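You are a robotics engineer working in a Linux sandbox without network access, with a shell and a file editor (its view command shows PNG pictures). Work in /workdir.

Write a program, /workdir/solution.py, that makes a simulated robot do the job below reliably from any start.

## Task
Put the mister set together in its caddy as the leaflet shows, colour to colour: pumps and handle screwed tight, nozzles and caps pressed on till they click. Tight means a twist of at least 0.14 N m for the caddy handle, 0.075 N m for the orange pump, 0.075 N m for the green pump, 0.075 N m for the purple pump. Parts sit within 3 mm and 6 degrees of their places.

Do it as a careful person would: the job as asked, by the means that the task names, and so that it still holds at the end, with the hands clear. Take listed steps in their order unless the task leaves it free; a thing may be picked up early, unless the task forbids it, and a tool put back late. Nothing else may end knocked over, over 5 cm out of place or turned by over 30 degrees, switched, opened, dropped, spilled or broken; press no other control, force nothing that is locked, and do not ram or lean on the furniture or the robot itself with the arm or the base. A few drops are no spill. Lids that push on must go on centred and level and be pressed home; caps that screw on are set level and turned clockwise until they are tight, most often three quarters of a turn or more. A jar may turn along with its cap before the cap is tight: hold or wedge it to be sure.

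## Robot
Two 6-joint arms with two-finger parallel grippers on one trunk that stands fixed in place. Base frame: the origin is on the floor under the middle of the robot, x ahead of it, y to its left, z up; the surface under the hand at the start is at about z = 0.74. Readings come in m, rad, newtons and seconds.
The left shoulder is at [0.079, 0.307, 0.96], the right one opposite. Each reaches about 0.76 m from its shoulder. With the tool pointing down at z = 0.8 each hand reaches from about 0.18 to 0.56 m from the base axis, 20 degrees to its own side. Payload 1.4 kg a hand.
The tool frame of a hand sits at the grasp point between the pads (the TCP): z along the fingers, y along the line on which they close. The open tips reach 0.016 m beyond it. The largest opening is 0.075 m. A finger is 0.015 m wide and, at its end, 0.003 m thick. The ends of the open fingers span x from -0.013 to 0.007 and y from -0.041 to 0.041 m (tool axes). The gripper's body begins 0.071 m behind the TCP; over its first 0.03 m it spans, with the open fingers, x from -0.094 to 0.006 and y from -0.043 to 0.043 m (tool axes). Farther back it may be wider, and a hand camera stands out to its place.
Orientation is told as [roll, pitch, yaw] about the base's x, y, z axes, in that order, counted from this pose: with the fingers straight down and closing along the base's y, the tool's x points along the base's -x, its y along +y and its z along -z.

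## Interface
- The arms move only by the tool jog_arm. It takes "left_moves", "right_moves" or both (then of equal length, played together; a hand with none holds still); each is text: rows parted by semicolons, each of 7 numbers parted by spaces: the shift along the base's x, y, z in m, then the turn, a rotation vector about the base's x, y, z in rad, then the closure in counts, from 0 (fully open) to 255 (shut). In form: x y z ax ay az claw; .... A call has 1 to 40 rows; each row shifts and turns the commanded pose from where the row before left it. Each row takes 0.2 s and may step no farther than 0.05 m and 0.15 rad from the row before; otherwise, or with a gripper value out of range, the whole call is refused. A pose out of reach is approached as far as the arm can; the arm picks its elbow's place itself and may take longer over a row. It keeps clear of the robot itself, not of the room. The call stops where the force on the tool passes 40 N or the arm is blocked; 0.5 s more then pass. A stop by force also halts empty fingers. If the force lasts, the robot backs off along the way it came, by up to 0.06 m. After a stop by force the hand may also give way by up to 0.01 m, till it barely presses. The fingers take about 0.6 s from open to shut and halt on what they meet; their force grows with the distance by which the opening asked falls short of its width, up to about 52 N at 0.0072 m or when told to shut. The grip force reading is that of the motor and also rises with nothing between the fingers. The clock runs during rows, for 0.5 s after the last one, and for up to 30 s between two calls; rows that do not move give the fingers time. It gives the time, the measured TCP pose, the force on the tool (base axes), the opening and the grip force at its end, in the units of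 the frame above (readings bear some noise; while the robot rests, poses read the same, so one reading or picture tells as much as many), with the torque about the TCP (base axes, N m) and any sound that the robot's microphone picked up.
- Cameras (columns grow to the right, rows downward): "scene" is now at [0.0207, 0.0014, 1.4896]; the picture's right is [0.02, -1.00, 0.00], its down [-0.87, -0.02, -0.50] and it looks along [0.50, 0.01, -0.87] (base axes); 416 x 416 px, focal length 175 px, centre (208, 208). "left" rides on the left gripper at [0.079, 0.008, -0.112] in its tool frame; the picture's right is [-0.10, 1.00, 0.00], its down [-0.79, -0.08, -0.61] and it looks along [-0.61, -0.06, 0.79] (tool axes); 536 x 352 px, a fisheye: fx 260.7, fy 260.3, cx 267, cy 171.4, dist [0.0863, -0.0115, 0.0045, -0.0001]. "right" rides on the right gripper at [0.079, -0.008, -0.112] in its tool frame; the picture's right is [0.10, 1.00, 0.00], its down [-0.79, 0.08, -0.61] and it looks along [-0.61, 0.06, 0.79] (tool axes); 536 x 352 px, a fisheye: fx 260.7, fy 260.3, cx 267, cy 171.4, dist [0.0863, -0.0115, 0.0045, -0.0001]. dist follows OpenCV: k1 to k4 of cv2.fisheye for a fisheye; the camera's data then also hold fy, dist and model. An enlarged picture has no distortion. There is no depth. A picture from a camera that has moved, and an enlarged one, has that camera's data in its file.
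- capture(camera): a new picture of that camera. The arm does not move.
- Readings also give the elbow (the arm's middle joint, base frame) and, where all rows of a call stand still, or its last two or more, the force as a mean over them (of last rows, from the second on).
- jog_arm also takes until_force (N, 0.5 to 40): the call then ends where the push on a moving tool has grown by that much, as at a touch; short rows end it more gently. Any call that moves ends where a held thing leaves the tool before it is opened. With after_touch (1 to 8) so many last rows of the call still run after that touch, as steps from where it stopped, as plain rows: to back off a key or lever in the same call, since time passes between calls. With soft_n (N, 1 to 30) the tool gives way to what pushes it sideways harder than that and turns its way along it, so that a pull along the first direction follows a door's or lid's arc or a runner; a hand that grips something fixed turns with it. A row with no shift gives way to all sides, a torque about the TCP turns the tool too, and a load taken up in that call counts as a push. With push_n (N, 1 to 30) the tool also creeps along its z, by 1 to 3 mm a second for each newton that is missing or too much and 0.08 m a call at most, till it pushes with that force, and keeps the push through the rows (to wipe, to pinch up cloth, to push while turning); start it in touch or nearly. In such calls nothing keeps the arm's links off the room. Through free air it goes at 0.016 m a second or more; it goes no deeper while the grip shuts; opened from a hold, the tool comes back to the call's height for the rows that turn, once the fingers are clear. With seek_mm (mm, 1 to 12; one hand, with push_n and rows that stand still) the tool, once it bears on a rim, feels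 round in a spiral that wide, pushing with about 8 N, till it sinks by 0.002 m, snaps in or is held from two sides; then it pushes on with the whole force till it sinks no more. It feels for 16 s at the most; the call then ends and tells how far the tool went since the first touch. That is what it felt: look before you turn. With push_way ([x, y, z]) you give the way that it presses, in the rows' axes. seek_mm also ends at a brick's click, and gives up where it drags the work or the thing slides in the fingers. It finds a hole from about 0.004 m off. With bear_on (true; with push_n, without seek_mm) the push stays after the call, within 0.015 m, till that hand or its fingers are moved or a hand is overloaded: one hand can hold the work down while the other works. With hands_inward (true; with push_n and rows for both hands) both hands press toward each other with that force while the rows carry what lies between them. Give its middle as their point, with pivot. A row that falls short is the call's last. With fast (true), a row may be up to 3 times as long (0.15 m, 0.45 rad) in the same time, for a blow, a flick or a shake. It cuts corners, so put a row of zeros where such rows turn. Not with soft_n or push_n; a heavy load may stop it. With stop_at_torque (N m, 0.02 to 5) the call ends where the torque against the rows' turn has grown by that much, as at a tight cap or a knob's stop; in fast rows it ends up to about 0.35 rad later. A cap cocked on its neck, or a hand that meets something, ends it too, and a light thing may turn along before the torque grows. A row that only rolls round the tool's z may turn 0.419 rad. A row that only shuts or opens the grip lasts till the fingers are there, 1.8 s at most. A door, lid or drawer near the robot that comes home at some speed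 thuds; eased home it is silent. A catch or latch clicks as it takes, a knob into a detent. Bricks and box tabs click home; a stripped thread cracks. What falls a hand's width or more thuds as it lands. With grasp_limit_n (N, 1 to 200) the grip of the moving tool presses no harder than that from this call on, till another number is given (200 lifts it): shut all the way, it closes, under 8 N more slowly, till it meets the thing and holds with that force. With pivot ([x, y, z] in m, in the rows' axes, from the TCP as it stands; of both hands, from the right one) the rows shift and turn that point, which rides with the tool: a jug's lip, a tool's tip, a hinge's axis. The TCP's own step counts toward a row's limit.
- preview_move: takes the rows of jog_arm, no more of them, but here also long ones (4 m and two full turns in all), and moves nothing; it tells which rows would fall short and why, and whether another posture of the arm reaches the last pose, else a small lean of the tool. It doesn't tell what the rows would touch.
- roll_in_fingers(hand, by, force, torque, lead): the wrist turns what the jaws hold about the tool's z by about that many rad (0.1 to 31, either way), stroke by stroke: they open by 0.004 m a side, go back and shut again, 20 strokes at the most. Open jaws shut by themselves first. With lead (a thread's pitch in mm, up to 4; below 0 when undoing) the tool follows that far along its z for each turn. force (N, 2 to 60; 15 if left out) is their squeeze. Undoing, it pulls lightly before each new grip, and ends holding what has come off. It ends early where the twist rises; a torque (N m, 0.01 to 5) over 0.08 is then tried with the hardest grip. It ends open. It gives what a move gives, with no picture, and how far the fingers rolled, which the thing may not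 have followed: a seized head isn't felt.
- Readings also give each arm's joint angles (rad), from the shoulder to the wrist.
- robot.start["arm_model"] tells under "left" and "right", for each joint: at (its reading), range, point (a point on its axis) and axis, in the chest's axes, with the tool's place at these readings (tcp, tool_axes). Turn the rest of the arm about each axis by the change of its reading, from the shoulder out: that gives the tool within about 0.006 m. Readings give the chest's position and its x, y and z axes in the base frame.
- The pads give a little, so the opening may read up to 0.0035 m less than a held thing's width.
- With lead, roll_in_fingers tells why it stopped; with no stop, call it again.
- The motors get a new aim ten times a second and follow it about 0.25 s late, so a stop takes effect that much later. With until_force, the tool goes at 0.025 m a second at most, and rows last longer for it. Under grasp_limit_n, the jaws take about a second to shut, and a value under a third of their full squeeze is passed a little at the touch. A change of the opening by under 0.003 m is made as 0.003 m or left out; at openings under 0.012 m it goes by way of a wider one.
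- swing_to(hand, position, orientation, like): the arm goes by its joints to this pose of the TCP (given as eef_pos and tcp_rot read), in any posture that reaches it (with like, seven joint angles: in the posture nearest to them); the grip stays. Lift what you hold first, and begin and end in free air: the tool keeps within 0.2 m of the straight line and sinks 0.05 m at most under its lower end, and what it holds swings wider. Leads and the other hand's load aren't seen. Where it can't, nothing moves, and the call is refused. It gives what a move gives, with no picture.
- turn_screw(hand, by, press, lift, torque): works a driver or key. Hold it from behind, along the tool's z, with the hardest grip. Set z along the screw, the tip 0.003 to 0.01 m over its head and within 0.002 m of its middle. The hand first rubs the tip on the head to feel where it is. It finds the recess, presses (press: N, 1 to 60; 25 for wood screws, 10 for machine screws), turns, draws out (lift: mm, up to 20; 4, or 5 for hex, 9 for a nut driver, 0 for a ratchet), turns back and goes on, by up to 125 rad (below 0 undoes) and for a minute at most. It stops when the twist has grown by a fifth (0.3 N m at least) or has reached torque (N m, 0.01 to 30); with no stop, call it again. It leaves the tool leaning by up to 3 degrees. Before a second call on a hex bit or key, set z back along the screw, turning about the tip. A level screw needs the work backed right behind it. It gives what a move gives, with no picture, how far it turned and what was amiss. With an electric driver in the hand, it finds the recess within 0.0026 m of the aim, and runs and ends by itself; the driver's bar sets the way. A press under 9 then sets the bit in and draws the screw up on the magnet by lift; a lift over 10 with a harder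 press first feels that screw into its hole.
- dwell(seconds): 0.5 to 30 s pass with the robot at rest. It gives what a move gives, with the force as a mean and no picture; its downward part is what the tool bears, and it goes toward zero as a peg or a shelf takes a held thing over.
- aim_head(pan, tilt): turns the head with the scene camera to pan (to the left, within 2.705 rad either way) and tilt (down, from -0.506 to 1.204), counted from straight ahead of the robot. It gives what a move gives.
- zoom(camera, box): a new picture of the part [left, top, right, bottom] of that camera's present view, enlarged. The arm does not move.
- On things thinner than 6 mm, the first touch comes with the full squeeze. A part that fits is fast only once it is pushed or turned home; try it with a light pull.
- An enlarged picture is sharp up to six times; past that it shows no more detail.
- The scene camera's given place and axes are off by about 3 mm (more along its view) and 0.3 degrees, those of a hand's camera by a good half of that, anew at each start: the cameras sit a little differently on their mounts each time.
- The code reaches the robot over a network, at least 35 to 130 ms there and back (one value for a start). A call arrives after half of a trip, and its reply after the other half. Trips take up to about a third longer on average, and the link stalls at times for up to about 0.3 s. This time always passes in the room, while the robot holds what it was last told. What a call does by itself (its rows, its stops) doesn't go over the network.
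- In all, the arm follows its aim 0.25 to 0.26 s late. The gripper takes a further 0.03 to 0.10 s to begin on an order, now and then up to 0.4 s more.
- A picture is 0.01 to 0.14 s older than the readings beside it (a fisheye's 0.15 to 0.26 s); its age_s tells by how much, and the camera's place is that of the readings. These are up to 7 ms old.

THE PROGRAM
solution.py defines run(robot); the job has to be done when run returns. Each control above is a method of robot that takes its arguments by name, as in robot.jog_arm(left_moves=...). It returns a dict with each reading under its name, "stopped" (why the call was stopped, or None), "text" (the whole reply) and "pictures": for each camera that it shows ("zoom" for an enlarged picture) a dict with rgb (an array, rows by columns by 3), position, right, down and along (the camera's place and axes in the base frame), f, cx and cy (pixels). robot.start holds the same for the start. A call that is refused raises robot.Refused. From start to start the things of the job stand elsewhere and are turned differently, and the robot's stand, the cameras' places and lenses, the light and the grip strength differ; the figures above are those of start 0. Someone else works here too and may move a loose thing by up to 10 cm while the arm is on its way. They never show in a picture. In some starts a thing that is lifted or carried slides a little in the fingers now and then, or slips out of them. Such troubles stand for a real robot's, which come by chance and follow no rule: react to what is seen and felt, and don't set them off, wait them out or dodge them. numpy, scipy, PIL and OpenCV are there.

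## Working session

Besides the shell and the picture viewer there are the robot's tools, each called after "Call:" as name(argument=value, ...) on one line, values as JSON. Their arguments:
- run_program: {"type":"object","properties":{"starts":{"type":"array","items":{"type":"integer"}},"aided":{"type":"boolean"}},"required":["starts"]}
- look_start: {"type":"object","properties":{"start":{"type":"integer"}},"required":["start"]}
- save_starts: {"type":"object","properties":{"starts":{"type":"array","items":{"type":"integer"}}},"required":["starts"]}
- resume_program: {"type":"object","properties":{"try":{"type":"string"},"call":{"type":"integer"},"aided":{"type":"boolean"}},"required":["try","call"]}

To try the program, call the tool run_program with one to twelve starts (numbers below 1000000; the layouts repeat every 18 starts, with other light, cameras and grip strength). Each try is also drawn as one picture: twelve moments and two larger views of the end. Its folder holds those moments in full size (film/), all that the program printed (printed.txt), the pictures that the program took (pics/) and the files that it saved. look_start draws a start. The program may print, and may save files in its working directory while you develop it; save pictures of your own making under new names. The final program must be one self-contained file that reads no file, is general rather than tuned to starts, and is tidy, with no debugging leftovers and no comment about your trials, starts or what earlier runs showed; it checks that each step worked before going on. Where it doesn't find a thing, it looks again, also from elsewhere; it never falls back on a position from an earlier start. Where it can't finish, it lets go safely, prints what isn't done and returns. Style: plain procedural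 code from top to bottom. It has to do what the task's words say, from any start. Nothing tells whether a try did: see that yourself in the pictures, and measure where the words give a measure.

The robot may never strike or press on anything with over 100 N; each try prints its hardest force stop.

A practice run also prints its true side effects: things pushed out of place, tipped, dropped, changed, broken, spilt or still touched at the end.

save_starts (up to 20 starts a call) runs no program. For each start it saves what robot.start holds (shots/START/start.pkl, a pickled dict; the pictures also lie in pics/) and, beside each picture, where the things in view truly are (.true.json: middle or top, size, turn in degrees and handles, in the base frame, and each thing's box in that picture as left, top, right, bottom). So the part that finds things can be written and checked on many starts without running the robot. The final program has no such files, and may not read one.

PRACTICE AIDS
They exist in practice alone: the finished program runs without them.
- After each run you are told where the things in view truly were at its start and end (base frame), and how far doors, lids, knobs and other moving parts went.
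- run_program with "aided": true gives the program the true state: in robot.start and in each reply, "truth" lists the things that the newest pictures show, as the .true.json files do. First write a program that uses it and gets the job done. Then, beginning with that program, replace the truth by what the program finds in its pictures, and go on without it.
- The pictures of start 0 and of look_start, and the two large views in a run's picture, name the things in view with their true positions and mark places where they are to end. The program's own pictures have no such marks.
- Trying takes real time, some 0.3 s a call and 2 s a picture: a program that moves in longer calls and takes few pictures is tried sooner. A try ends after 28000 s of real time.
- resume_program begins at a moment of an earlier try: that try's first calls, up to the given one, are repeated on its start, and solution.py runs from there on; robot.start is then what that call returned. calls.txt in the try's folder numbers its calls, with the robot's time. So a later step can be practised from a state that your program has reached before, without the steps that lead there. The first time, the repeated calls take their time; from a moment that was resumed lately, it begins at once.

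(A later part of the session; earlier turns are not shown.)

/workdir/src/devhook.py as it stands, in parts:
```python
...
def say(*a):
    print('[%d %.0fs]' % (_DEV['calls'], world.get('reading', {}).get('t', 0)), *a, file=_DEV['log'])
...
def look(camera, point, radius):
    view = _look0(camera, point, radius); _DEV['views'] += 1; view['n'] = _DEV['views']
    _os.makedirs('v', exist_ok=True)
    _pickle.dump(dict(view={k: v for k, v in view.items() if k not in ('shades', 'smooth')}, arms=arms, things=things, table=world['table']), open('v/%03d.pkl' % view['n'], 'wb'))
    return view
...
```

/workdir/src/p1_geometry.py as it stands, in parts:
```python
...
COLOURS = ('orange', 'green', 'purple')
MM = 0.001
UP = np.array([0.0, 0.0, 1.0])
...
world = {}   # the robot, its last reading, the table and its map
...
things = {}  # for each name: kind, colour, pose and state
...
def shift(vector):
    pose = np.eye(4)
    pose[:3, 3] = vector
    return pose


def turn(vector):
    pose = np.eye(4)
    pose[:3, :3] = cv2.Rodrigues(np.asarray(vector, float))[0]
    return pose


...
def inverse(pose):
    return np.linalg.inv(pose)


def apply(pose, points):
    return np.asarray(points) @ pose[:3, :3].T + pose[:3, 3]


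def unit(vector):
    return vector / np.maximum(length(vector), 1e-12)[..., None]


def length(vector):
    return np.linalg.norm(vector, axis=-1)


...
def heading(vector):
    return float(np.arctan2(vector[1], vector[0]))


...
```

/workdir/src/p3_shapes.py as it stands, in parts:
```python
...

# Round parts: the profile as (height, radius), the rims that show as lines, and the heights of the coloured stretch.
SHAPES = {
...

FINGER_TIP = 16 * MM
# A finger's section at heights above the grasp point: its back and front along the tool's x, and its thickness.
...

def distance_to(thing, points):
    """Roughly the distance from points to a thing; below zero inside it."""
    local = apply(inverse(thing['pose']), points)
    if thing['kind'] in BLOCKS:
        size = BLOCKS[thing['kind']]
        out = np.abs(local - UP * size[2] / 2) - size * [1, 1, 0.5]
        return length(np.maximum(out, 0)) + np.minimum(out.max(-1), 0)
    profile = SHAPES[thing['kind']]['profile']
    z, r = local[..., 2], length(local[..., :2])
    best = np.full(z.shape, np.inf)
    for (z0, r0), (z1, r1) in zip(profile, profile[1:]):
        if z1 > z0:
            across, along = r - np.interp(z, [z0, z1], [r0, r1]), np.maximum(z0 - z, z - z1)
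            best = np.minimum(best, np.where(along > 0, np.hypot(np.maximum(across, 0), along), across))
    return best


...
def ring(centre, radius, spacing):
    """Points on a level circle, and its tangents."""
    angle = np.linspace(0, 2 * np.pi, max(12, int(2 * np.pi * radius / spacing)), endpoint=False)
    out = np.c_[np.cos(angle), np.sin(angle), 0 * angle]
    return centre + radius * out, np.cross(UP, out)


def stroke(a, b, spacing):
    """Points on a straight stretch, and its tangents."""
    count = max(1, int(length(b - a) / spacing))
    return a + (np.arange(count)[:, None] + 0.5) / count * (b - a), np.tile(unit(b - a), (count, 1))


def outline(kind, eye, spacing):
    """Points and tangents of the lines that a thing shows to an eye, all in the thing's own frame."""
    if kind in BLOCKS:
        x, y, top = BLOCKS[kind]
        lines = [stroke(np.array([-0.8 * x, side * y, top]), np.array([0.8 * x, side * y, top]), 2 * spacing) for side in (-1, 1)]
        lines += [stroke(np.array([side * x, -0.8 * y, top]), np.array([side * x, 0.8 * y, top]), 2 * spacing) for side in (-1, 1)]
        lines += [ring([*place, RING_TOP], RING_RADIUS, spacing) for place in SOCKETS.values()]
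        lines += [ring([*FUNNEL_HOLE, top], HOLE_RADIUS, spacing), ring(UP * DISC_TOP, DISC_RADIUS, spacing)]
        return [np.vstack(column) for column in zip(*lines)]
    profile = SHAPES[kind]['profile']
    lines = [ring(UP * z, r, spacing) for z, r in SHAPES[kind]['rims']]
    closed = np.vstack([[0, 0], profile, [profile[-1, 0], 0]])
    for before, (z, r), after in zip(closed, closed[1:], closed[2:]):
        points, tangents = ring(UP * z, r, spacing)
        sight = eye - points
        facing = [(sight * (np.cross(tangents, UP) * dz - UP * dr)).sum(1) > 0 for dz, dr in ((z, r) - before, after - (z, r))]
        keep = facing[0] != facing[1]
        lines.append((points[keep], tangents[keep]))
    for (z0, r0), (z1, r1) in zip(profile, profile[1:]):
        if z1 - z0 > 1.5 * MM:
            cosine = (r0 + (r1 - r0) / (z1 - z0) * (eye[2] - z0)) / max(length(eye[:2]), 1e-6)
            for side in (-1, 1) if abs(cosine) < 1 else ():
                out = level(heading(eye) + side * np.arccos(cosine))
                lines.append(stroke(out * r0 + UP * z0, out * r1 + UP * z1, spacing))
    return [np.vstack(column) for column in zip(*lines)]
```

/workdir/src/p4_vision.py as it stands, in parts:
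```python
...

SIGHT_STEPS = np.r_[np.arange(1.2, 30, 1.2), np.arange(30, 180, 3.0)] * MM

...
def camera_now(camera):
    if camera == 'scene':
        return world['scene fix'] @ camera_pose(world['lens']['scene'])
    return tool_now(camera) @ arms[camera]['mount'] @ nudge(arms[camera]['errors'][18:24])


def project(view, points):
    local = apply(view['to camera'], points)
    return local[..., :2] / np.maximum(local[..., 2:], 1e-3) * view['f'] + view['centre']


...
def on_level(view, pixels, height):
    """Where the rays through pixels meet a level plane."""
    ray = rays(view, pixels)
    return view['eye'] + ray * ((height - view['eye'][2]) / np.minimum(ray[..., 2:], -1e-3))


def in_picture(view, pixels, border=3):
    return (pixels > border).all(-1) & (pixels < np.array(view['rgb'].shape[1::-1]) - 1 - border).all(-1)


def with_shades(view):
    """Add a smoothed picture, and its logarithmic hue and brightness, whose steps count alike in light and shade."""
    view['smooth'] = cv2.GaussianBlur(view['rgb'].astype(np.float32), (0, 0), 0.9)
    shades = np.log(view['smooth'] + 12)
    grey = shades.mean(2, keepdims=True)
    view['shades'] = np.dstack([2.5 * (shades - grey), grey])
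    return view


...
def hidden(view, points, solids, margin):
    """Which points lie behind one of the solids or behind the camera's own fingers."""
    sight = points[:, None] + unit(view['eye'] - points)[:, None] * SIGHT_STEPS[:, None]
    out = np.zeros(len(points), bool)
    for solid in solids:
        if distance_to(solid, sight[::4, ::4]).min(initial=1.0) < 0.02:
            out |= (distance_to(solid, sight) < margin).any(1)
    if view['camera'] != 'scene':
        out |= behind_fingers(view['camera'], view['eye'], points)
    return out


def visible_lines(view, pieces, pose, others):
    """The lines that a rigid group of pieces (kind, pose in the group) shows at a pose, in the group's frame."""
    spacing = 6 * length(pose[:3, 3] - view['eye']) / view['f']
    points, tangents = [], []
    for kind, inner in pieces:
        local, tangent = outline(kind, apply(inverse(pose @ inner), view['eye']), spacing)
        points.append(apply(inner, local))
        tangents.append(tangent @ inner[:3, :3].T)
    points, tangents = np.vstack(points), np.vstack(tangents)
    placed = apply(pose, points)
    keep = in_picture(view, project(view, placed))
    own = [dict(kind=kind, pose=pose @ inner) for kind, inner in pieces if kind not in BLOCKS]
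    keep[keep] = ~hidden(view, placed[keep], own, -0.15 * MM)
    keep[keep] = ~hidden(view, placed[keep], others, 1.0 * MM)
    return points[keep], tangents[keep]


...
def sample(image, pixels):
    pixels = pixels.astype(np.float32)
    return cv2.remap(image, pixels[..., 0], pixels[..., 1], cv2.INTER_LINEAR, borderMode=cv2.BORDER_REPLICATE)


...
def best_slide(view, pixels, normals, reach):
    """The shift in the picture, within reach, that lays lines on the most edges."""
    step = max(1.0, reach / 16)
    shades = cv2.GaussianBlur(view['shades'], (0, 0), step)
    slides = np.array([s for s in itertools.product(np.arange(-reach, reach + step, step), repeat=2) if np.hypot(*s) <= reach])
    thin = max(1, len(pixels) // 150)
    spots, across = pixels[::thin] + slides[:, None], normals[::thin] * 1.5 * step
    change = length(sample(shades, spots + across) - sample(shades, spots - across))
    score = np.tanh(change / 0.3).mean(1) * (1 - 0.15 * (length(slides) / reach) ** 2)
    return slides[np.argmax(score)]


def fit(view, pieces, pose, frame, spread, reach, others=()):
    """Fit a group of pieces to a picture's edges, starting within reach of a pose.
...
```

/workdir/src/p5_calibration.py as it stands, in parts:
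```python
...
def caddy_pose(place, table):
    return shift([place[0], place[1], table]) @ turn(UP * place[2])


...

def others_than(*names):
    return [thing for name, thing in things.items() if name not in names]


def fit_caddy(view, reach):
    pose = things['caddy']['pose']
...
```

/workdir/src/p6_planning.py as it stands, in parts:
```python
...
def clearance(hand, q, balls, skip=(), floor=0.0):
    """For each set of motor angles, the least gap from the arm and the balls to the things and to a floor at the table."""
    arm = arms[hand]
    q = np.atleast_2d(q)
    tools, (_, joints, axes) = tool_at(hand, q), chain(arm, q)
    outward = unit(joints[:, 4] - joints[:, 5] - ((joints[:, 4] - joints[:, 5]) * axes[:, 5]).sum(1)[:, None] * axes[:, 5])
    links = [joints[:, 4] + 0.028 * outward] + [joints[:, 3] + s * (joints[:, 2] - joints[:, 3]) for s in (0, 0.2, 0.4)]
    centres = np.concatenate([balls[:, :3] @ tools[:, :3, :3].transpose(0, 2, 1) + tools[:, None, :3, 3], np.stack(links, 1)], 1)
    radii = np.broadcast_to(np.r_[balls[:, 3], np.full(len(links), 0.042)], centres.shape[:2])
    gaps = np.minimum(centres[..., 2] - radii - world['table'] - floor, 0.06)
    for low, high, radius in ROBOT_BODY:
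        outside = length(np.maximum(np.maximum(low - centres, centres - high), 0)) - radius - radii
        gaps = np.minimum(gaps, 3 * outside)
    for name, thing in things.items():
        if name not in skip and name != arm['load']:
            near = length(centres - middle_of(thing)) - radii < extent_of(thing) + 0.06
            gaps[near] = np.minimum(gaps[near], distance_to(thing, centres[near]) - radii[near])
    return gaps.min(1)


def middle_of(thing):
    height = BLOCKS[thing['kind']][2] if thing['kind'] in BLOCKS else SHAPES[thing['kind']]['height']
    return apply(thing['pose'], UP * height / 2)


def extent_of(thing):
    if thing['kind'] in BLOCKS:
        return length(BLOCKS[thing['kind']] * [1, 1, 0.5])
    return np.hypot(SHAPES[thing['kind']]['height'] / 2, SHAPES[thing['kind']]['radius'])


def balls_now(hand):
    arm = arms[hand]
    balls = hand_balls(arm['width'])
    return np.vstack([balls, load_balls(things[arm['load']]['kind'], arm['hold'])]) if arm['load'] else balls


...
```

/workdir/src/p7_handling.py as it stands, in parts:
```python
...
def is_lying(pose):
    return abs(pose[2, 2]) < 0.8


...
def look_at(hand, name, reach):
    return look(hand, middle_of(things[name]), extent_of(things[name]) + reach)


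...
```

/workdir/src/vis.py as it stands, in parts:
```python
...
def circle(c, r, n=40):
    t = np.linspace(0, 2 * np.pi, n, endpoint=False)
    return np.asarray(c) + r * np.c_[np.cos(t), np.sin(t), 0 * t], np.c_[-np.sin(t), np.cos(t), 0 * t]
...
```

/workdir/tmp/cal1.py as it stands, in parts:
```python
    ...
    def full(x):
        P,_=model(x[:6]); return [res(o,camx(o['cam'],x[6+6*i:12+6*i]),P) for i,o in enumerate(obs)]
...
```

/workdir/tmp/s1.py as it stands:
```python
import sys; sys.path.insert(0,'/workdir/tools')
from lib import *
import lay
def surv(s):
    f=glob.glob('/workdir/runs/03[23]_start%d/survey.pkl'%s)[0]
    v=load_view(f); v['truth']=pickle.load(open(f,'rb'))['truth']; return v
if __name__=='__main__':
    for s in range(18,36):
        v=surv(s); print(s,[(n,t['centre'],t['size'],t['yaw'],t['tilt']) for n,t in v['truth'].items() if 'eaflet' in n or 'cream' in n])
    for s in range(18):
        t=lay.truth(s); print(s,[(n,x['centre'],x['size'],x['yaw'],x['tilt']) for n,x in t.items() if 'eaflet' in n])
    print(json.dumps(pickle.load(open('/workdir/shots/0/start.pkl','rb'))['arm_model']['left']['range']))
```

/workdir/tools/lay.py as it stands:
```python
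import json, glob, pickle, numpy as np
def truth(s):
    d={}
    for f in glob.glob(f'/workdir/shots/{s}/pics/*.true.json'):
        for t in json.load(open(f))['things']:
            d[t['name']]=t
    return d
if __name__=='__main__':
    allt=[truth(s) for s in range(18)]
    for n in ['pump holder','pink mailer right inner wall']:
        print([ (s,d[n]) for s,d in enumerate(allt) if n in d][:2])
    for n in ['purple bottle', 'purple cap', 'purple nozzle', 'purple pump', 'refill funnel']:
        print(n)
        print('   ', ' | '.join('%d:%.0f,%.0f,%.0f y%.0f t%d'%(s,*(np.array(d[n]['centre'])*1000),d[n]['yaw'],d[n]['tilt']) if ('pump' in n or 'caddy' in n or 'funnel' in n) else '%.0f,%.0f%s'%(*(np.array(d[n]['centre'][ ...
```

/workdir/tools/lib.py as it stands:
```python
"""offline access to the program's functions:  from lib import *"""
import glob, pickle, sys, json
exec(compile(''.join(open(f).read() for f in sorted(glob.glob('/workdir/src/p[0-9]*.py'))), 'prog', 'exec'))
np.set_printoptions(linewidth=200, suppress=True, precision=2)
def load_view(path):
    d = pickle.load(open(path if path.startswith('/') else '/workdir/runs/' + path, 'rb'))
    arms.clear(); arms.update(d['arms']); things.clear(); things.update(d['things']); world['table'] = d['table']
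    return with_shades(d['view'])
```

View /workdir/tmp/m.png

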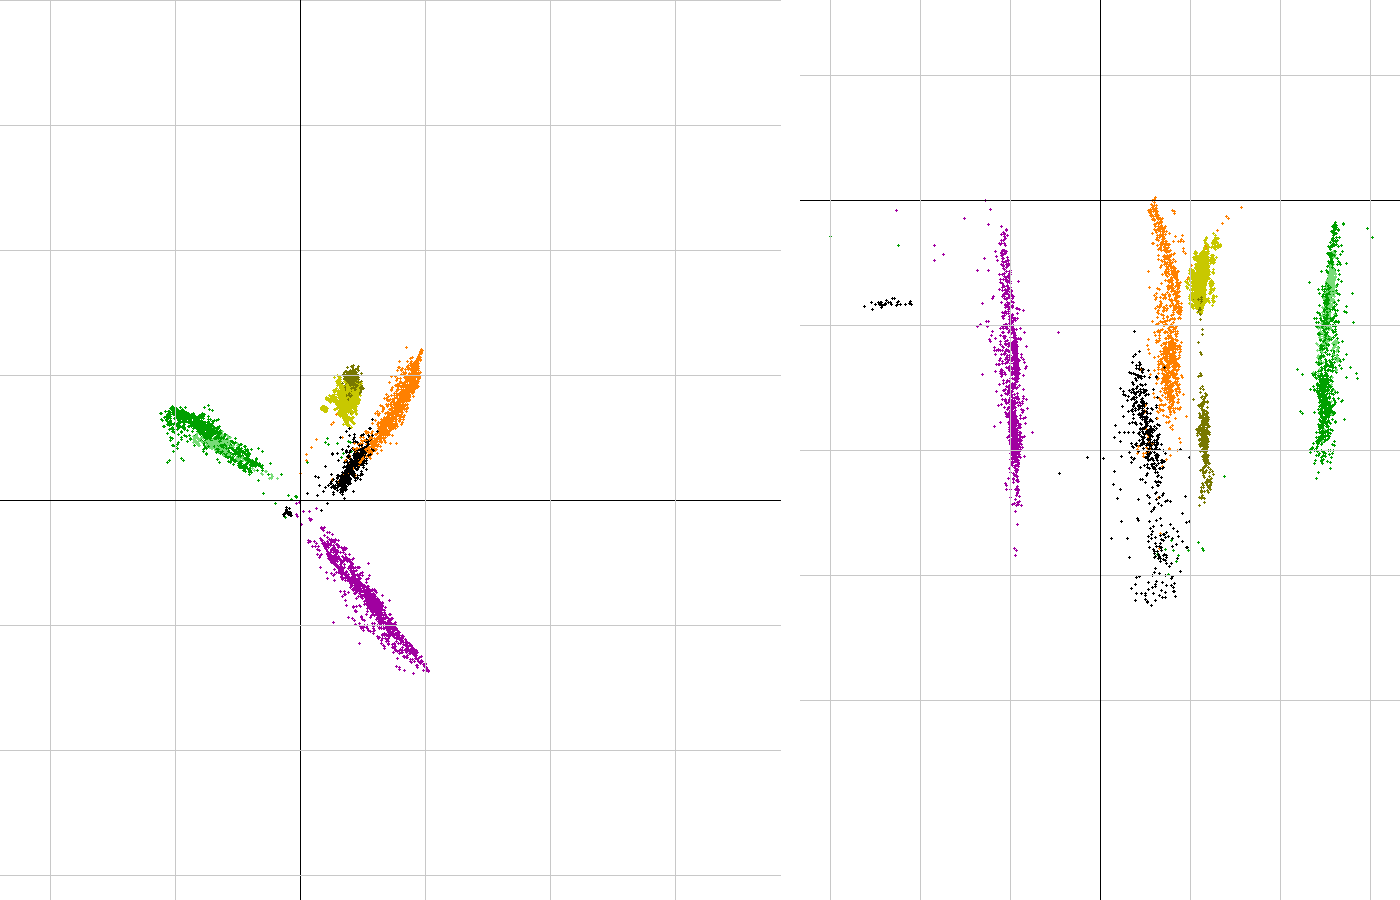

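```bash
cd /workdir && python3 - <<'E'
import re
p='src/p3_shapes.py'; s=open(p).read()
a=s.index('# Round parts:'); b=s.index('FINGER_TIP = ')
s=s[:a]+'''# Round parts, in mm: the profile as (height, radius), the rims that show as lines, the heights of the coloured
# stretch, and the tilts (degrees) at which the part can rest on the table, the usual one first.
SHAPES = {
    'bottle': dict(profile=[(0, 16.3), (1.7, 17.8), (63.5, 17.8), (68.4, 16.2), (72, 12), (72, 8.6), (81, 8.6), (83.7, 7.6)],
                   rims=[(83.7, 6.5)], coloured=(2, 68), tilts=(0, 90)),
    'cap': dict(profile=[(0, 13.45), (25.35, 13.45), (27.85, 12.55)], rims=[(0, 10.5)], coloured=(0, 28), tilts=(0, 90, 180)),
    'nozzle': dict(profile=[(0, 7.07), (13.1, 7.07), (13.7, 6.9)], rims=[], coloured=(0, 14), tilts=(0, 90, 180)),
    'pump': dict(profile=[(1, 1.5), (35.6, 1.5), (42.8, 3.9), (56, 3.9), (56, 13.45), (69.4, 13.45), (71, 13),
                          (71, 10.2), (78.4, 10.2), (78.4, 1.75), (86.9, 1.75)], rims=[], coloured=(56, 71), tilts=(90,)),
    'funnel': dict(profile=[(0, 3), (2, 4), (10.3, 4), (30.9, 18), (41, 18)], rims=[(41, 17)], coloured=(20, 41), tilts=(64, 180)),
    'handle': dict(profile=[(0, 13), (1, 13), (7.9, 8.55), (13, 8.55), (13, 3.95), (116.9, 3.95), (116.9, 8.6), (122.5, 14),
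                            (139.3, 14), (141.5, 12.8)], rims=[], coloured=(120, 141), tilts=(0, 89.5, 180)),
}
for _shape in SHAPES.values():
    _shape.update(profile=np.array(_shape['profile']) * MM, rims=np.array(_shape['rims']).reshape(-1, 2) * MM,
                  coloured=np.array(_shape['coloured']) * MM, tilts=np.radians(_shape['tilts']))
    _shape['height'], _shape['radius'] = _shape['profile'].max(0)

# Other things are sets of boxes, each with its middle and its half size.
BLOCKS = {kind: np.array(boxes).reshape(-1, 2, 3) * MM for kind, boxes in {
    'caddy': [(0, 0, 13, 76, 76, 13), (0, 0, 33, 3, 3, 7.5)],
    'rack': [(0, 0, 4, 40, 115, 4), (0, 0, 66, 23, 115, 4), (0, -109.5, 35, 23, 5.5, 27), (0, 109.5, 35, 23, 5.5, 27)],
    'leaflet': [(40, 0, 152, 40, 210, 152)]}.items()}
CADDY_HALF, CADDY_TOP = 76 * MM, 26 * MM
SOCKETS = {'orange': (39 * MM, 39 * MM), 'green': (39 * MM, -39 * MM), 'purple': (-39 * MM, -39 * MM)}
FUNNEL_HOLE = (-39 * MM, 39 * MM)
RING_RADIUS, RING_TOP, HOLE_RADIUS = 25.4 * MM, CADDY_TOP + 0.6 * MM, 4.9 * MM
DISC_RADIUS, DISC_TOP = 14 * MM, CADDY_TOP + 2.4 * MM
RACK_HOLES, FUNNEL_IN_RACK = np.array([-78, -26, 26, 78]) * MM, 53 * MM
LEAFLET_LEAN = 0.5
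LEAFLET_COLUMNS, LEAFLET_ROWS = np.array([-201, -67, 67, 201]) * MM, np.array([0, 96, 185, 273]) * MM
CORNERS = np.array(list(itertools.product((-1, 1), repeat=3)))

'''+s[b:]
a=s.index('def distance_to'); b=s.index("    profile = SHAPES[thing['kind']]['profile']")
s=s[:a]+'''def new_thing(kind, pose, colour=None, boxes=None):
    """A loose thing, with the middle and the radius of a ball that holds it."""
    boxes = BLOCKS.get(kind, boxes)
    if boxes is None:
        middle, extent = UP * SHAPES[kind]['height'] / 2, np.hypot(SHAPES[kind]['height'] / 2, SHAPES[kind]['radius'])
    else:
        low, high = (boxes[:, 0] - boxes[:, 1]).min(0), (boxes[:, 0] + boxes[:, 1]).max(0)
        middle, extent = (low + high) / 2, length(high - low) / 2
    return dict(kind=kind, pose=pose, colour=colour, boxes=boxes, middle=middle, extent=extent, state='loose')


def middle_of(thing):
    return apply(thing['pose'], thing['middle'])


def others_than(*names):
    return [thing for name, thing in things.items() if name not in names]


def distance_to(thing, points):
    """Roughly the distance from points to a thing; below zero inside it."""
    local = apply(inverse(thing['pose']), points)
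    if thing['boxes'] is not None:
        out = np.abs(local[..., None, :] - thing['boxes'][:, 0]) - thing['boxes'][:, 1]
        return (length(np.maximum(out, 0)) + np.minimum(out.max(-1), 0)).min(-1)
'''+s[b:]
a=s.index('def outline'); b=s.index("    profile = SHAPES[kind]['profile']\n    lines")
s=s[:a]+'''def block_lines(kind, spacing):
    """The lines by which a block is known."""
    if kind == 'leaflet':
        lines = [stroke(np.array([0, y, 0.01]), np.array([0, y, LEAFLET_ROWS[-1]]), 3 * spacing) for y in LEAFLET_COLUMNS]
        return lines + [stroke(np.array([0, -0.2, z]), np.array([0, 0.2, z]), 3 * spacing) for z in LEAFLET_ROWS]
    if kind == 'rack':
        edges = [(a, b) for a, b in itertools.combinations(CORNERS, 2) if (a != b).sum() == 1 and max(a[2], b[2]) > 0]
        lines = [stroke(middle + a * half, middle + b * half, 2 * spacing) for middle, half in BLOCKS[kind][:2] for a, b in edges]
        return lines + [ring([0, y, 70 * MM], 5 * MM, spacing) for y in RACK_HOLES]
    side = np.array([[CADDY_HALF, -0.8 * CADDY_HALF, CADDY_TOP], [CADDY_HALF, 0.8 * CADDY_HALF, CADDY_TOP]])
    lines = [stroke(*apply(turn(UP * quarter * np.pi / 2), side), 2 * spacing) for quarter in range(4)]
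    lines += [ring([*place, RING_TOP], RING_RADIUS, spacing) for place in SOCKETS.values()]
    return lines + [ring([*FUNNEL_HOLE, CADDY_TOP], HOLE_RADIUS, spacing), ring(UP * DISC_TOP, DISC_RADIUS, spacing)]


def outline(kind, eye, spacing):
    """Points and tangents of the lines that a thing shows to an eye, all in the thing's own frame."""
    if kind in BLOCKS:
        return [np.vstack(column) for column in zip(*block_lines(kind, spacing))]
'''+s[b:]
open(p,'w').write(s)

p='src/p4_vision.py'; s=open(p).read()
s=s.replace("""    own = [dict(kind=kind, pose=pose @ inner) for kind, inner in pieces if kind not in BLOCKS]
""","""    own = [new_thing(kind, pose @ inner) for kind, inner in pieces]
""")
s=s.replace("""    sight = points[:, None] + unit(view['eye'] - points)[:, None] * SIGHT_STEPS[:, None]
    out = np.zeros(len(points), bool)
    for solid in solids:
        if distance_to(solid, sight[::4, ::4]).min(initial=1.0) < 0.02:
            out |= (distance_to(solid, sight) < margin).any(1)
""","""    ways = unit(view['eye'] - points)
    out = np.zeros(len(points), bool)
    for solid in solids:
        near = ~out & (length(np.cross(middle_of(solid) - points, ways)) < solid['extent'] + margin)
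        if near.any():
            out[near] = (distance_to(solid, points[near, None] + ways[near, None] * SIGHT_STEPS[:, None]) < margin).any(1)
""")
s=s.replace("np.arange(30, 180, 3.0)]","np.arange(30, 180, 3.0), np.arange(180, 400, 10.0)]")
open(p,'w').write(s)

p='src/p5_calibration.py'; s=open(p).read()
s=s.replace('''def others_than(*names):
    return [thing for name, thing in things.items() if name not in names]


''','')
open(p,'w').write(s)

p='src/p6_planning.py'; s=open(p).read()
a=s.index('def middle_of'); b=s.index('def balls_now')
s=s[:a]+s[b:]
s=s.replace("extent_of(thing)","thing['extent']")
s=s.replace('''    if kind in BLOCKS:
        points = np.array(list(itertools.product(np.linspace(-1, 1, 9), np.linspace(-1, 1, 9), (0, 1)))) * BLOCKS[kind]
    else:
        profile = SHAPES[kind]['profile']
        marks = np.vstack([np.linspace(a, b, int(length(b - a) / 0.008) + 2) for a, b in zip(profile, profile[1:])])
        points = np.vstack([ring(UP * z, r, 1.0)[0][::1 if r > 0.005 else 3] for z, r in marks])
''','''    profile = SHAPES[kind]['profile']
    marks = np.vstack([np.linspace(a, b, int(length(b - a) / 0.008) + 2) for a, b in zip(profile, profile[1:])])
    points = np.vstack([ring(UP * z, r, 1.0)[0][::1 if r > 0.005 else 3] for z, r in marks])
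''')
open(p,'w').write(s)
p='src/p7_handling.py'; s=open(p).read()
s=s.replace("extent_of(things[name])","things[name]['extent']")
open(p,'w').write(s)
E
python3 - <<'E'
import sys; sys.path.insert(0,'/workdir/tmp')
from s1 import *
v=surv(20); P=caddy_pose([.5,.44,np.radians(50.66)],.74)
def model(x):
    P=caddy_pose(x[:3],.74)@turn([0,.5,0]); return P,apply(P,[(0,.21,.304),(0,-.21,.304),(0,-.21,0),(0,.21,0)])
px=lambda p: np.array(p)/1.04+[380,200]-.5
c=px([(47,171),(586,67),(619,434),(172,544)])
H=cv2.getPerspectiveTransform(c.astype('f4'),np.float32([(210,304),(-210,304),(-210,0),(210,0)]))
g=px([(130,290),(230,235),(305,255),(395,205),(482,225),(545,200),(192,405),(250,380),(352,370),(405,345),(502,335),(552,315),(225,505),(275,480),(362,465),(432,430),(497,370),(568,360),(506,445),(577,430)])
print(cv2.perspectiveTransform(g[None].astype('f4'),H)[0].round(0).tolist())
E
```

```text
[[179.0, 212.0], [93.0, 236.0], [39.0, 211.0], [-40.0, 234.0], [-108.0, 205.0], [-164.0, 214.0], [159.0, 114.0], [107.0, 124.0], [22.0, 113.0], [-27.0, 124.0], [-112.0, 114.0], [-159.0, 121.0], [156.0, 23.0], [109.0, 35.0], [31.0, 29.0], [-36.0, 46.0], [-103.0, 85.0], [-169.0, 79.0], [-101.0, 16.0], [-170.0, 14.0]]
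```

```bash
cd /workdir && cat > src/p7_survey.py <<'E'
# ---------------------------------------------------------------- finding things in a picture

AREA = np.array([[0.17, -0.52], [0.88, 0.52]])  # ahead and to the left, as the head faces at the start
TILE = 76
# For each colour, against the table's white: the range of hue, the least chroma and the most brightness.
TINTS = {'orange': (0.35, 0.95, 0.25, 1), 'green': (2.15, 2.95, 0.16, 1), 'purple': (-1.4, -0.65, 0.16, 1),
         'wood': (0.95, 1.5, 0.2, 1), 'brown': (0.1, 0.95, 0.1, -0.5), 'steel': (-4, 4, 0, -0.3)}
# The parts in the order in which they are put in, with their kinds and colours.
PARTS = {'funnel': ('funnel', 'steel'),
         **{'%s %s' % (colour, kind): (kind, colour) for kind in ('bottle', 'pump', 'nozzle', 'cap') for colour in COLOURS},
         'handle': ('handle', 'brown')}


def overview():
    """One sharp picture of the work area, pieced together from enlarged pictures of the scene camera."""
    lens, pose = world['lens']['scene'], camera_now('scene')
    whole = {'to camera': inverse(pose), 'f': lens['f'], 'centre': np.array([lens['cx'], lens['cy']])}
    corners = list(itertools.product(*AREA.T, (world['table'], world['table'] + 0.06)))
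    corners = project(whole, apply(world['facing'], corners))
    size = np.array(lens['rgb'].shape[1::-1])
    counts = np.minimum(np.ceil(np.ptp(corners, axis=0) / TILE), size // TILE).astype(int)
    first = np.clip((corners.min(0) + corners.max(0) - counts * TILE) / 2, 0, size - counts * TILE).astype(int)
    tiles = [[world['robot'].zoom(camera='scene', box=[int(v) for v in (left, top, left + TILE, top + TILE)])['pictures']['zoom']
              for left in first[0] + TILE * np.arange(counts[0])] for top in first[1] + TILE * np.arange(counts[1])]
    corner = tiles[0][0]
    return with_shades({'camera': 'scene', 'rgb': np.vstack([np.hstack([tile['rgb'] for tile in row]) for row in tiles]),
                        'f': corner['f'], 'centre': np.array([corner['cx'], corner['cy']]) - 0.5,
                        'eye': pose[:3, 3], 'to camera': inverse(pose)})


def tint(view, colour):
    """Which pixels have a colour. The brightest quarter of the picture is taken for the white of the table."""
    if 'tints' not in view:
        some = view['smooth'][::4, ::4].reshape(-1, 3)
        white = np.median(some[some.sum(1) >= np.percentile(some.sum(1), 75)], axis=0)
        shades = np.log((view['smooth'] + 4) / (white + 4))
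        warm, yellow = shades[..., 0] - shades[..., 1], shades[..., 1] - shades[..., 2]
        hue, chroma, bright = np.arctan2(yellow, warm), np.hypot(warm, yellow), shades.mean(2)
        view['tints'] = {name: ((hue > low) & (hue < high) & (chroma > least) & (bright < most)).astype(np.float32)
                         for name, (low, high, least, most) in TINTS.items()}
        view['tints']['steel'] *= chroma < 0.25
    return view['tints'][colour]


def in_area(points):
    local = apply(inverse(world['facing']), points)[..., :2]
    return ((local > AREA[0]) & (local < AREA[1])).all(-1)


def table_grid(spacing):
    ahead, left = np.meshgrid(*(np.arange(low, high, spacing) for low, high in AREA.T))
    return apply(world['facing'], np.c_[ahead.ravel(), left.ravel(), np.full(ahead.size, world['table'])])


def colour_marks(kind):
    """Points on a block with the colour that they have (weight 1) or lack (weight -1)."""
    if kind == 'caddy':
        marks = [(colour, ring([*place, RING_TOP], 22 * MM, 0.012)[0], 1) for colour, place in SOCKETS.items()]
        return marks + [('wood', np.vstack([ring([*FUNNEL_HOLE, CADDY_TOP], r, 1)[0] for r in (0.014, 0.028)]), 1)]
    if kind == 'rack':
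        along = np.linspace(-0.105, 0.105, 8)
        return [('wood', np.array([(x, y, z) for y in along for x, z in ((-0.034, 0.008), (-0.016, 0.07), (0.016, 0.07))]), 1),
                ('wood', np.array([(x, y, z) for y in along for x, z in ((-0.052, 0), (0.036, 0.07))]), -1)]
    pictures = [(0, y, z) for y in (-0.112, -0.136, -0.16) for z in (0.022, 0.05, 0.078)] + [(0, y, 0.032) for y in (-0.02, 0, 0.02)]
    paper = [(0, y, z) for y in (-0.19, -0.08, -0.05, 0.06) for z in (0.02, 0.05, 0.08)]
    return [('wood', np.array(pictures), 1), ('wood', np.array(paper), -1)]


def find_block(view, kind, spots, yaws):
    """The pose near one of the spots and yaws at which a block best shows in a picture, and how well it shows."""
    others = [thing for thing in others_than(kind) if thing['state'] != 'set']
    for thing in others:
        spots = spots[distance_to(thing, spots + UP * 0.005) > 0.03]
    lean = turn([0, LEAFLET_LEAN if kind == 'leaflet' else 0, 0])
    scores = np.zeros((len(yaws), len(spots)))
    for colour, points, weight in colour_marks(kind):
        blurred = cv2.GaussianBlur(tint(view, colour), (0, 0), 2.5)
        for k, yaw in enumerate(yaws):
            scores[k] += weight * sample(blurred, project(view, spots[:, None] + apply(turn(UP * yaw) @ lean, points))).mean(1)
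    best = (0.0, None)
    for _ in range(6):
        k, j = np.unravel_index(np.argmax(scores), scores.shape)
        scores[np.ix_(np.cos(yaws - yaws[k]) > 0.99, length(spots - spots[j]) < 0.02)] = -1
        frame = shift(spots[j]) @ turn(UP * yaws[k])
        solids = others_than(kind) if kind != 'caddy' else others + carried_by_caddy(frame)
        pose, share, _ = fit(view, [(kind, np.eye(4))], frame @ lean, frame, [0.01, 0.01, 0, 0, 0, 0.1], 0.01, solids)
        if share > best[0]:
            best = (share, pose)
    return best


def carried_by_caddy(pose):
    """The parts that have been set, as they would stand with the caddy at a pose."""
    return [dict(thing, pose=pose @ inverse(things['caddy']['pose']) @ thing['pose'])
            for thing in things.values() if thing['state'] == 'set']


def at_rest(kind, point, yaw, tilt):
    """The pose of a part that rests on a level top, with the middle of its coloured stretch over a point of that top."""
    z, r = SHAPES[kind]['profile'].T
    pose = turn(UP * yaw) @ turn([0, tilt, 0])
    over = apply(pose, UP * SHAPES[kind]['coloured'].mean()) * [1, 1, 0]
    return shift(point - over + UP * (r * np.sin(tilt) - z * np.cos(tilt)).max()) @ pose


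def fit_resting(view, name, pose, reach):
    """Fit a part that rests on something to a picture. Gives its pose, and how well its lines and colour show."""
    kind, colour = PARTS[name]
    low, high = SHAPES[kind]['coloured']
    frame = shift(apply(pose, UP * (low + high) / 2)) @ turn(UP * heading(pose[:, 2]))
    spread = [reach, reach] + ([2 * MM, 0, 0.05, 0.3] if is_lying(pose) else [1 * MM, 0.003, 0.003, 0])
    pose, share, _ = fit(view, [(kind, np.eye(4))], pose, frame, spread, reach, others_than(name))
    inner = apply(pose, np.vstack([ring(UP * z, 0.6 * SHAPES[kind]['radius'], 1)[0] for z in np.linspace(low, high, 7)[1:-1]]))
    inner = inner[in_picture(view, project(view, inner)) & ~hidden(view, inner, others_than(name), MM)]
    if len(inner) < 10:
        return pose, 0.0
    coloured = sample(tint(view, colour), project(view, inner)[None]).mean()
    return pose, share * min(1.0, coloured / 0.7) * min(1.0, 0.8 + len(inner) / 200)


def blobs(view, name, height):
    """Where the clearest patches of a part's colour and size lie, taken to be at a height, that nothing known explains."""
    kind, colour = PARTS[name]
    middle = on_level(view, np.array(view['rgb'].shape[1::-1]) / 2, height)
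    size = SHAPES[kind]['radius'] * view['f'] / apply(view['to camera'], middle)[2]
    mask = cv2.resize(tint(view, colour), None, fx=0.5, fy=0.5, interpolation=cv2.INTER_AREA)
    strength = cv2.GaussianBlur(mask, (0, 0), 0.3 * size) - cv2.GaussianBlur(mask, (0, 0), 0.8 * size)
    window = np.ones((int(size / 2) * 2 + 1,) * 2, np.uint8)
    rows, columns = np.nonzero((strength >= cv2.dilate(strength, window)) & (strength > 0.12))
    points = on_level(view, 2 * np.c_[columns, rows][np.argsort(-strength[rows, columns])] + 0.5, height)
    points = points[in_area(points)]
    return points[~hidden(view, points, others_than(name), 0.0)][:8]


def guesses(view, name, tilts):
    """Poses from which to fit a part."""
    kind = PARTS[name][0]
    poses = []
    for tilt in tilts:
        height = apply(at_rest(kind, UP * world['table'], 0, tilt), UP * SHAPES[kind]['coloured'].mean())[2]
        for point in blobs(view, name, height):
            point[2] = world['table']
            poses += [at_rest(kind, point, yaw, tilt) for yaw in (np.arange(0, 6.28, 0.35) if np.sin(tilt) > 0.5 else [0])]
    return poses


def find_part(view, name, poses):
    """Of some rough poses, the one from which a part best fits a picture without standing in something else."""
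    best = (0.0, None)
    for pose in poses:
        pose, score = fit_resting(view, name, pose, 0.8 * SHAPES[PARTS[name][0]]['radius'])
        if score > best[0]:
            axis = apply(pose, np.outer(np.linspace(*SHAPES[PARTS[name][0]]['coloured'], 3), UP))
            if all(distance_to(other, axis).min() > 5 * MM for other in others_than(name)):
                best = (score, pose)
    return best


def find_parts(view, names, all_tilts=False):
    """Add those of the named parts that a picture shows, the clearest first."""
    for needed in (0.8, 0.68, 0.55):
        for name in sorted(names, key=lambda name: -SHAPES[PARTS[name][0]]['radius']):
            if name not in things:
                kind, colour = PARTS[name]
                poses = guesses(view, name, SHAPES[kind]['tilts'][:None if all_tilts else kind != 'funnel'])
                if kind == 'funnel' and 'rack' in things:
                    poses += [things['rack']['pose'] @ shift([0, y, FUNNEL_IN_RACK]) for y in RACK_HOLES]
                score, pose = find_part(view, name, poses)
                if score > needed:
                    things[name] = new_thing(kind, pose, colour)
                    say('  found', name, '%.2f' % score, pose[:3, 3] * 1000, pose[:3, 2])


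def find_clutter(view):
    """Take patches of colour that nothing known explains for low boxes."""
    for name in [name for name in things if name.startswith('clutter')]:
        del things[name]
    mask = cv2.morphologyEx(sum(tint(view, colour) for colour in COLOURS), cv2.MORPH_OPEN, np.ones((5, 5), np.uint8))
    count, labels, stats, _ = cv2.connectedComponentsWithStats((mask[::3, ::3] > 0).astype(np.uint8))
    for label in range(1, count):
        if 30 < stats[label, cv2.CC_STAT_AREA] < 1000:
            points = on_level(view, 3 * np.argwhere(labels == label)[:, ::-1], world['table'] + 0.012)
            points = points[~hidden(view, points, things.values(), 3 * MM)]
            if len(points) > 30:
                middle, size, angle = cv2.minAreaRect(points[:, :2].astype(np.float32))
                boxes = np.array([[(0, 0, 0.01), (size[0] / 2, size[1] / 2, 0.01)]])
                things['clutter %d' % label] = new_thing('clutter', caddy_pose([*middle, np.radians(angle)], world['table']), None, boxes)


def find_blocks(view):
    """Add the caddy, the rack and the leaflet, where they are not known yet."""
    facing = heading(world['facing'][:, 0])
    spots = table_grid(0.008)
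    spots = spots[in_picture(view, project(view, spots))]
    wooden = sample(cv2.GaussianBlur(tint(view, 'wood'), (0, 0), 12), project(view, spots + UP * 0.02)[None])[0] > 0.15
    for kind, where, yaws, needed in (('caddy', spots[wooden], np.arange(0, 6.28, 0.14), 0.6),
                                      ('rack', spots[wooden], facing + np.arange(-1.57, 1.57, 0.07), 0.45),
                                      ('leaflet', spots, facing + np.arange(-0.7, 0.7, 0.07), 0.3)):
        if kind not in things and len(where):
            share, pose = find_block(view, kind, where, yaws)
            say('  block', kind, '%.2f' % share)
            if share > needed:
                things[kind] = new_thing(kind, pose)


E
git rm -q --cached x 2>/dev/null; mv src/p7_handling.py src/p8_handling.py; mv src/p8_assembly.py src/p9_assembly.py; rm src/p9_survey.py
sed -i "s/^def say.*//" tools/lib.py; grep -q "def say" tools/lib.py || echo "def say(*a): VERB and print(*a)
VERB=[]" >> tools/lib.py
cat > tmp/s5.py <<'E'
import sys,time; sys.path.insert(0,'/workdir/tmp')
from s1 import *
import lib
for s in map(int,sys.argv[1:]):
    t0=time.time(); v=surv(s); things.clear(); world['facing']=turn(UP*heading(v['to camera'][2,:3]))
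    log=[]; lib.say=lambda *a: log.append(a)
    find_blocks(v); t1=time.time(); find_parts(v,PARTS); find_clutter(v)
    T=v['truth']; T.update({k:x for k,x in lay.truth(s%18).items() if k not in T and 0})
    out=[]
    sc={a[1]:a[2] for a in log}
    for n in PARTS:
        t=T.get({'funnel':'refill funnel','handle':'caddy handle'}.get(n,n))
        if n not in things: out.append(n+(' MISSING' if t else ' unseen')); continue
        e=length(middle_of(things[n])-t['centre'])*1000 if t else -1
        if e>10 or e<0 or float(sc[n])<.8: out.append('%s %s e%.0f'%(n,sc[n],e))
    print(s,'%.0f+%.0fs'%(t1-t0,time.time()-t1),[sc.get(k) for k in('caddy','rack','leaflet')],sum(n.startswith('clutter') for n in things),out)
    im=np.clip(v['rgb'][...,::-1]*1.2,0,255).astype(np.uint8)
    for n,th in things.items():
        if th['kind']=='clutter':
            for u in project(v,apply(th['pose'],th['boxes'][0,0]+CORNERS*th['boxes'][0,1])): cv2.circle(im,tuple(int(k) for k in u),2,(255,0,0),-1)
            continue
        P,_=visible_lines(v,[(th['kind'],np.eye(4))],th['pose'],others_than(n))
        for u in project(v,apply(th['pose'],P)): cv2.circle(im,tuple(int(round(k)) for k in u),1,(0,255,255) if th['boxes'] is None else (0,0,255),-1)
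    cv2.imwrite('/workdir/tmp/det%d.jpg'%s,im)
    pickle.dump(dict(things=dict(things),arms=dict(arms),facing=world['facing'],truth=T),open('/workdir/tmp/det%d.pkl'%s,'wb'))
E
export OMP_NUM_THREADS=1 OPENBLAS_NUM_THREADS=1; python3 tmp/s5.py 28 & python3 tmp/s5.py 21; wait
```

```text
28 2+29s ['0.99', '0.81', '0.93'] 3 ['funnel MISSING', 'green pump 0.78 e31', 'purple pump 0.73 e4']
21 3+50s ['1.00', '0.91', '0.93'] 3 ['funnel MISSING', 'orange pump MISSING', 'green pump MISSING', 'orange nozzle 0.65 e1', 'orange cap 0.59 e2']
```

```bash
cd /workdir && python3 - <<'E'
import cv2,numpy as np
a=cv2.imread('tmp/det28.jpg')[150:650,560:1260]; b=cv2.imread('tmp/det21.jpg')[300:800,700:1450]
cv2.imwrite('tmp/m.png',cv2.resize(np.hstack([a,b]),None,fx=1.25,fy=1.25))
E
```

```text
(no output)
```

View /workdir/tmp/m.png

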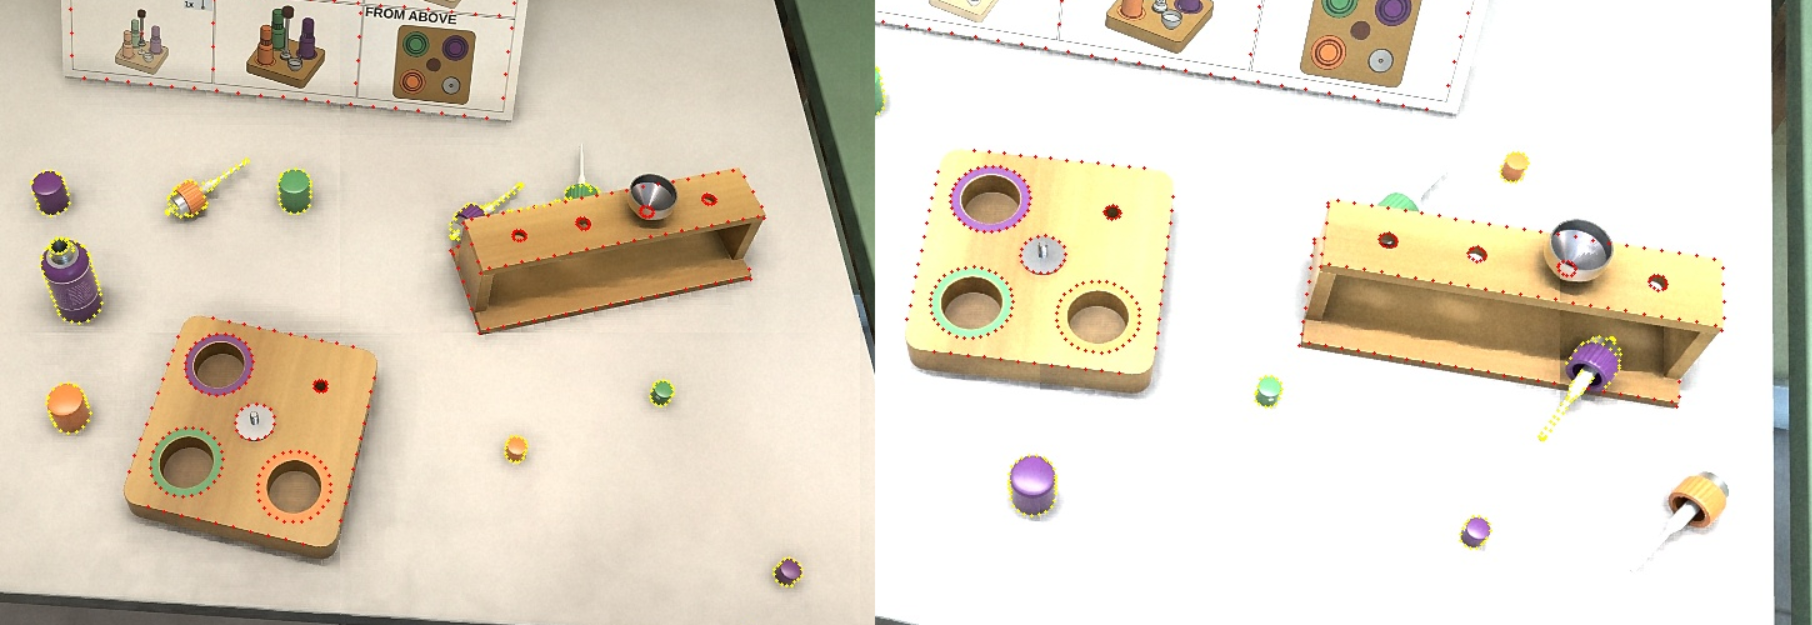

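```bash
cd /workdir && python3 - <<'E'
p='src/p4_vision.py'; s=open(p).read()
s=s.replace("""    step = max(1.0, reach / 16)
    shades = cv2.GaussianBlur(view['shades'], (0, 0), step)
""","""    step = max(1, round(reach / 12))
    if step not in view['blurred']:
        view['blurred'][step] = cv2.GaussianBlur(view['shades'], (0, 0), step)
    shades = view['blurred'][step]
""")
s=s.replace("""    view['shades'] = np.dstack([2.5 * (shades - grey), grey])
""","""    view['shades'], view['blurred'] = np.dstack([2.5 * (shades - grey), grey]), {}
""")
s=s.replace("""    keep[keep] = ~hidden(view, placed[keep], others, 1.0 * MM)""","""    keep[keep] = ~hidden(view, placed[keep], others, max(1.0 * MM, spacing / 3))""")
s=s.replace("""    thin = max(1, len(pixels) // 150)""","""    thin = max(1, len(pixels) // 80)""")
open(p,'w').write(s)
p='src/p7_survey.py'; s=open(p).read()
s=s.replace("""        view['tints']['steel'] *= chroma < 0.25
""","""        view['tints']['steel'] *= chroma < 0.25
        view['tints']['orange'] += view['tints']['wood'] * (view['smooth'][..., 0] > 245)  # glare turns orange yellow
""")
s=s.replace("""distance_to(other, axis).min() > 5 * MM""","""distance_to(other, axis).min() > 2 * MM""")
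s=s.replace("""    return pose, share * min(1.0, coloured / 0.7) * min(1.0, 0.8 + len(inner) / 200)""","""    return pose, share * min(1.0, coloured / 0.6) * min(1.0, 0.7 + len(inner) / 150)""")
s=s.replace("[:8]\n","[:5]\n")
open(p,'w').write(s)
E
sed -i "s/if k not in ('shades', 'smooth')/if k not in ('shades', 'smooth', 'blurred', 'tints', 'draw')/" src/devhook.py
export OMP_NUM_THREADS=1 OPENBLAS_NUM_THREADS=1; python3 tmp/s5.py 18 19 20 21 22 23 24 25 26 > tmp/o1 & python3 tmp/s5.py 27 28 29 30 31 32 33 34 35 > tmp/o2; wait; cat tmp/o1 tmp/o2
```

```text
18 2+15s ['1.00', '0.71', '0.97'] 3 ['orange pump 0.72 e892']
19 2+14s ['1.00', '0.93', '0.97'] 4 ['purple nozzle MISSING']
20 3+12s ['0.96', '0.78', '0.88'] 4 ['funnel 0.91 e10', 'purple pump 0.96 e11', 'handle MISSING']
21 2+18s ['1.00', '0.91', '0.93'] 4 ['green pump MISSING']
22 2+12s ['1.00', '0.87', '0.96'] 5 ['green cap MISSING']
23 2+12s ['1.00', '0.65', '0.79'] 5 ['orange nozzle 0.69 e285', 'orange cap 1.00 e10']
24 2+12s ['1.00', '0.89', '0.92'] 5 ['purple nozzle MISSING']
25 2+12s ['1.00', '0.91', '0.99'] 5 ['orange nozzle 0.62 e206']
26 3+12s ['1.00', '0.86', '0.95'] 3 []
27 2+11s ['0.97', '0.88', '0.96'] 2 ['green nozzle 0.56 e735']
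28 2+19s ['0.99', '0.81', '0.93'] 3 ['green pump 0.65 e38', 'purple pump 0.70 e4']
29 2+20s ['0.99', '0.87', '0.98'] 4 ['green pump 0.63 e3', 'purple pump 0.79 e3']
30 2+11s ['1.00', '0.91', '0.95'] 5 ['purple pump MISSING', 'green nozzle 0.62 e293']
31 2+10s ['1.00', '0.92', '0.91'] 4 ['green nozzle MISSING']
32 2+13s ['1.00', '0.76', '0.69'] 3 ['green bottle 0.95 e10', 'purple pump 0.79 e26', 'orange nozzle 0.62 e386']
33 2+18s ['1.00', '0.90', '0.90'] 4 ['orange pump 0.63 e822', 'orange nozzle 0.69 e451']
34 2+11s ['0.96', '0.89', '0.92'] 5 []
35 2+15s ['1.00', '0.91', '0.91'] 2 ['green pump 0.75 e33', 'green nozzle 0.69 e269']
```

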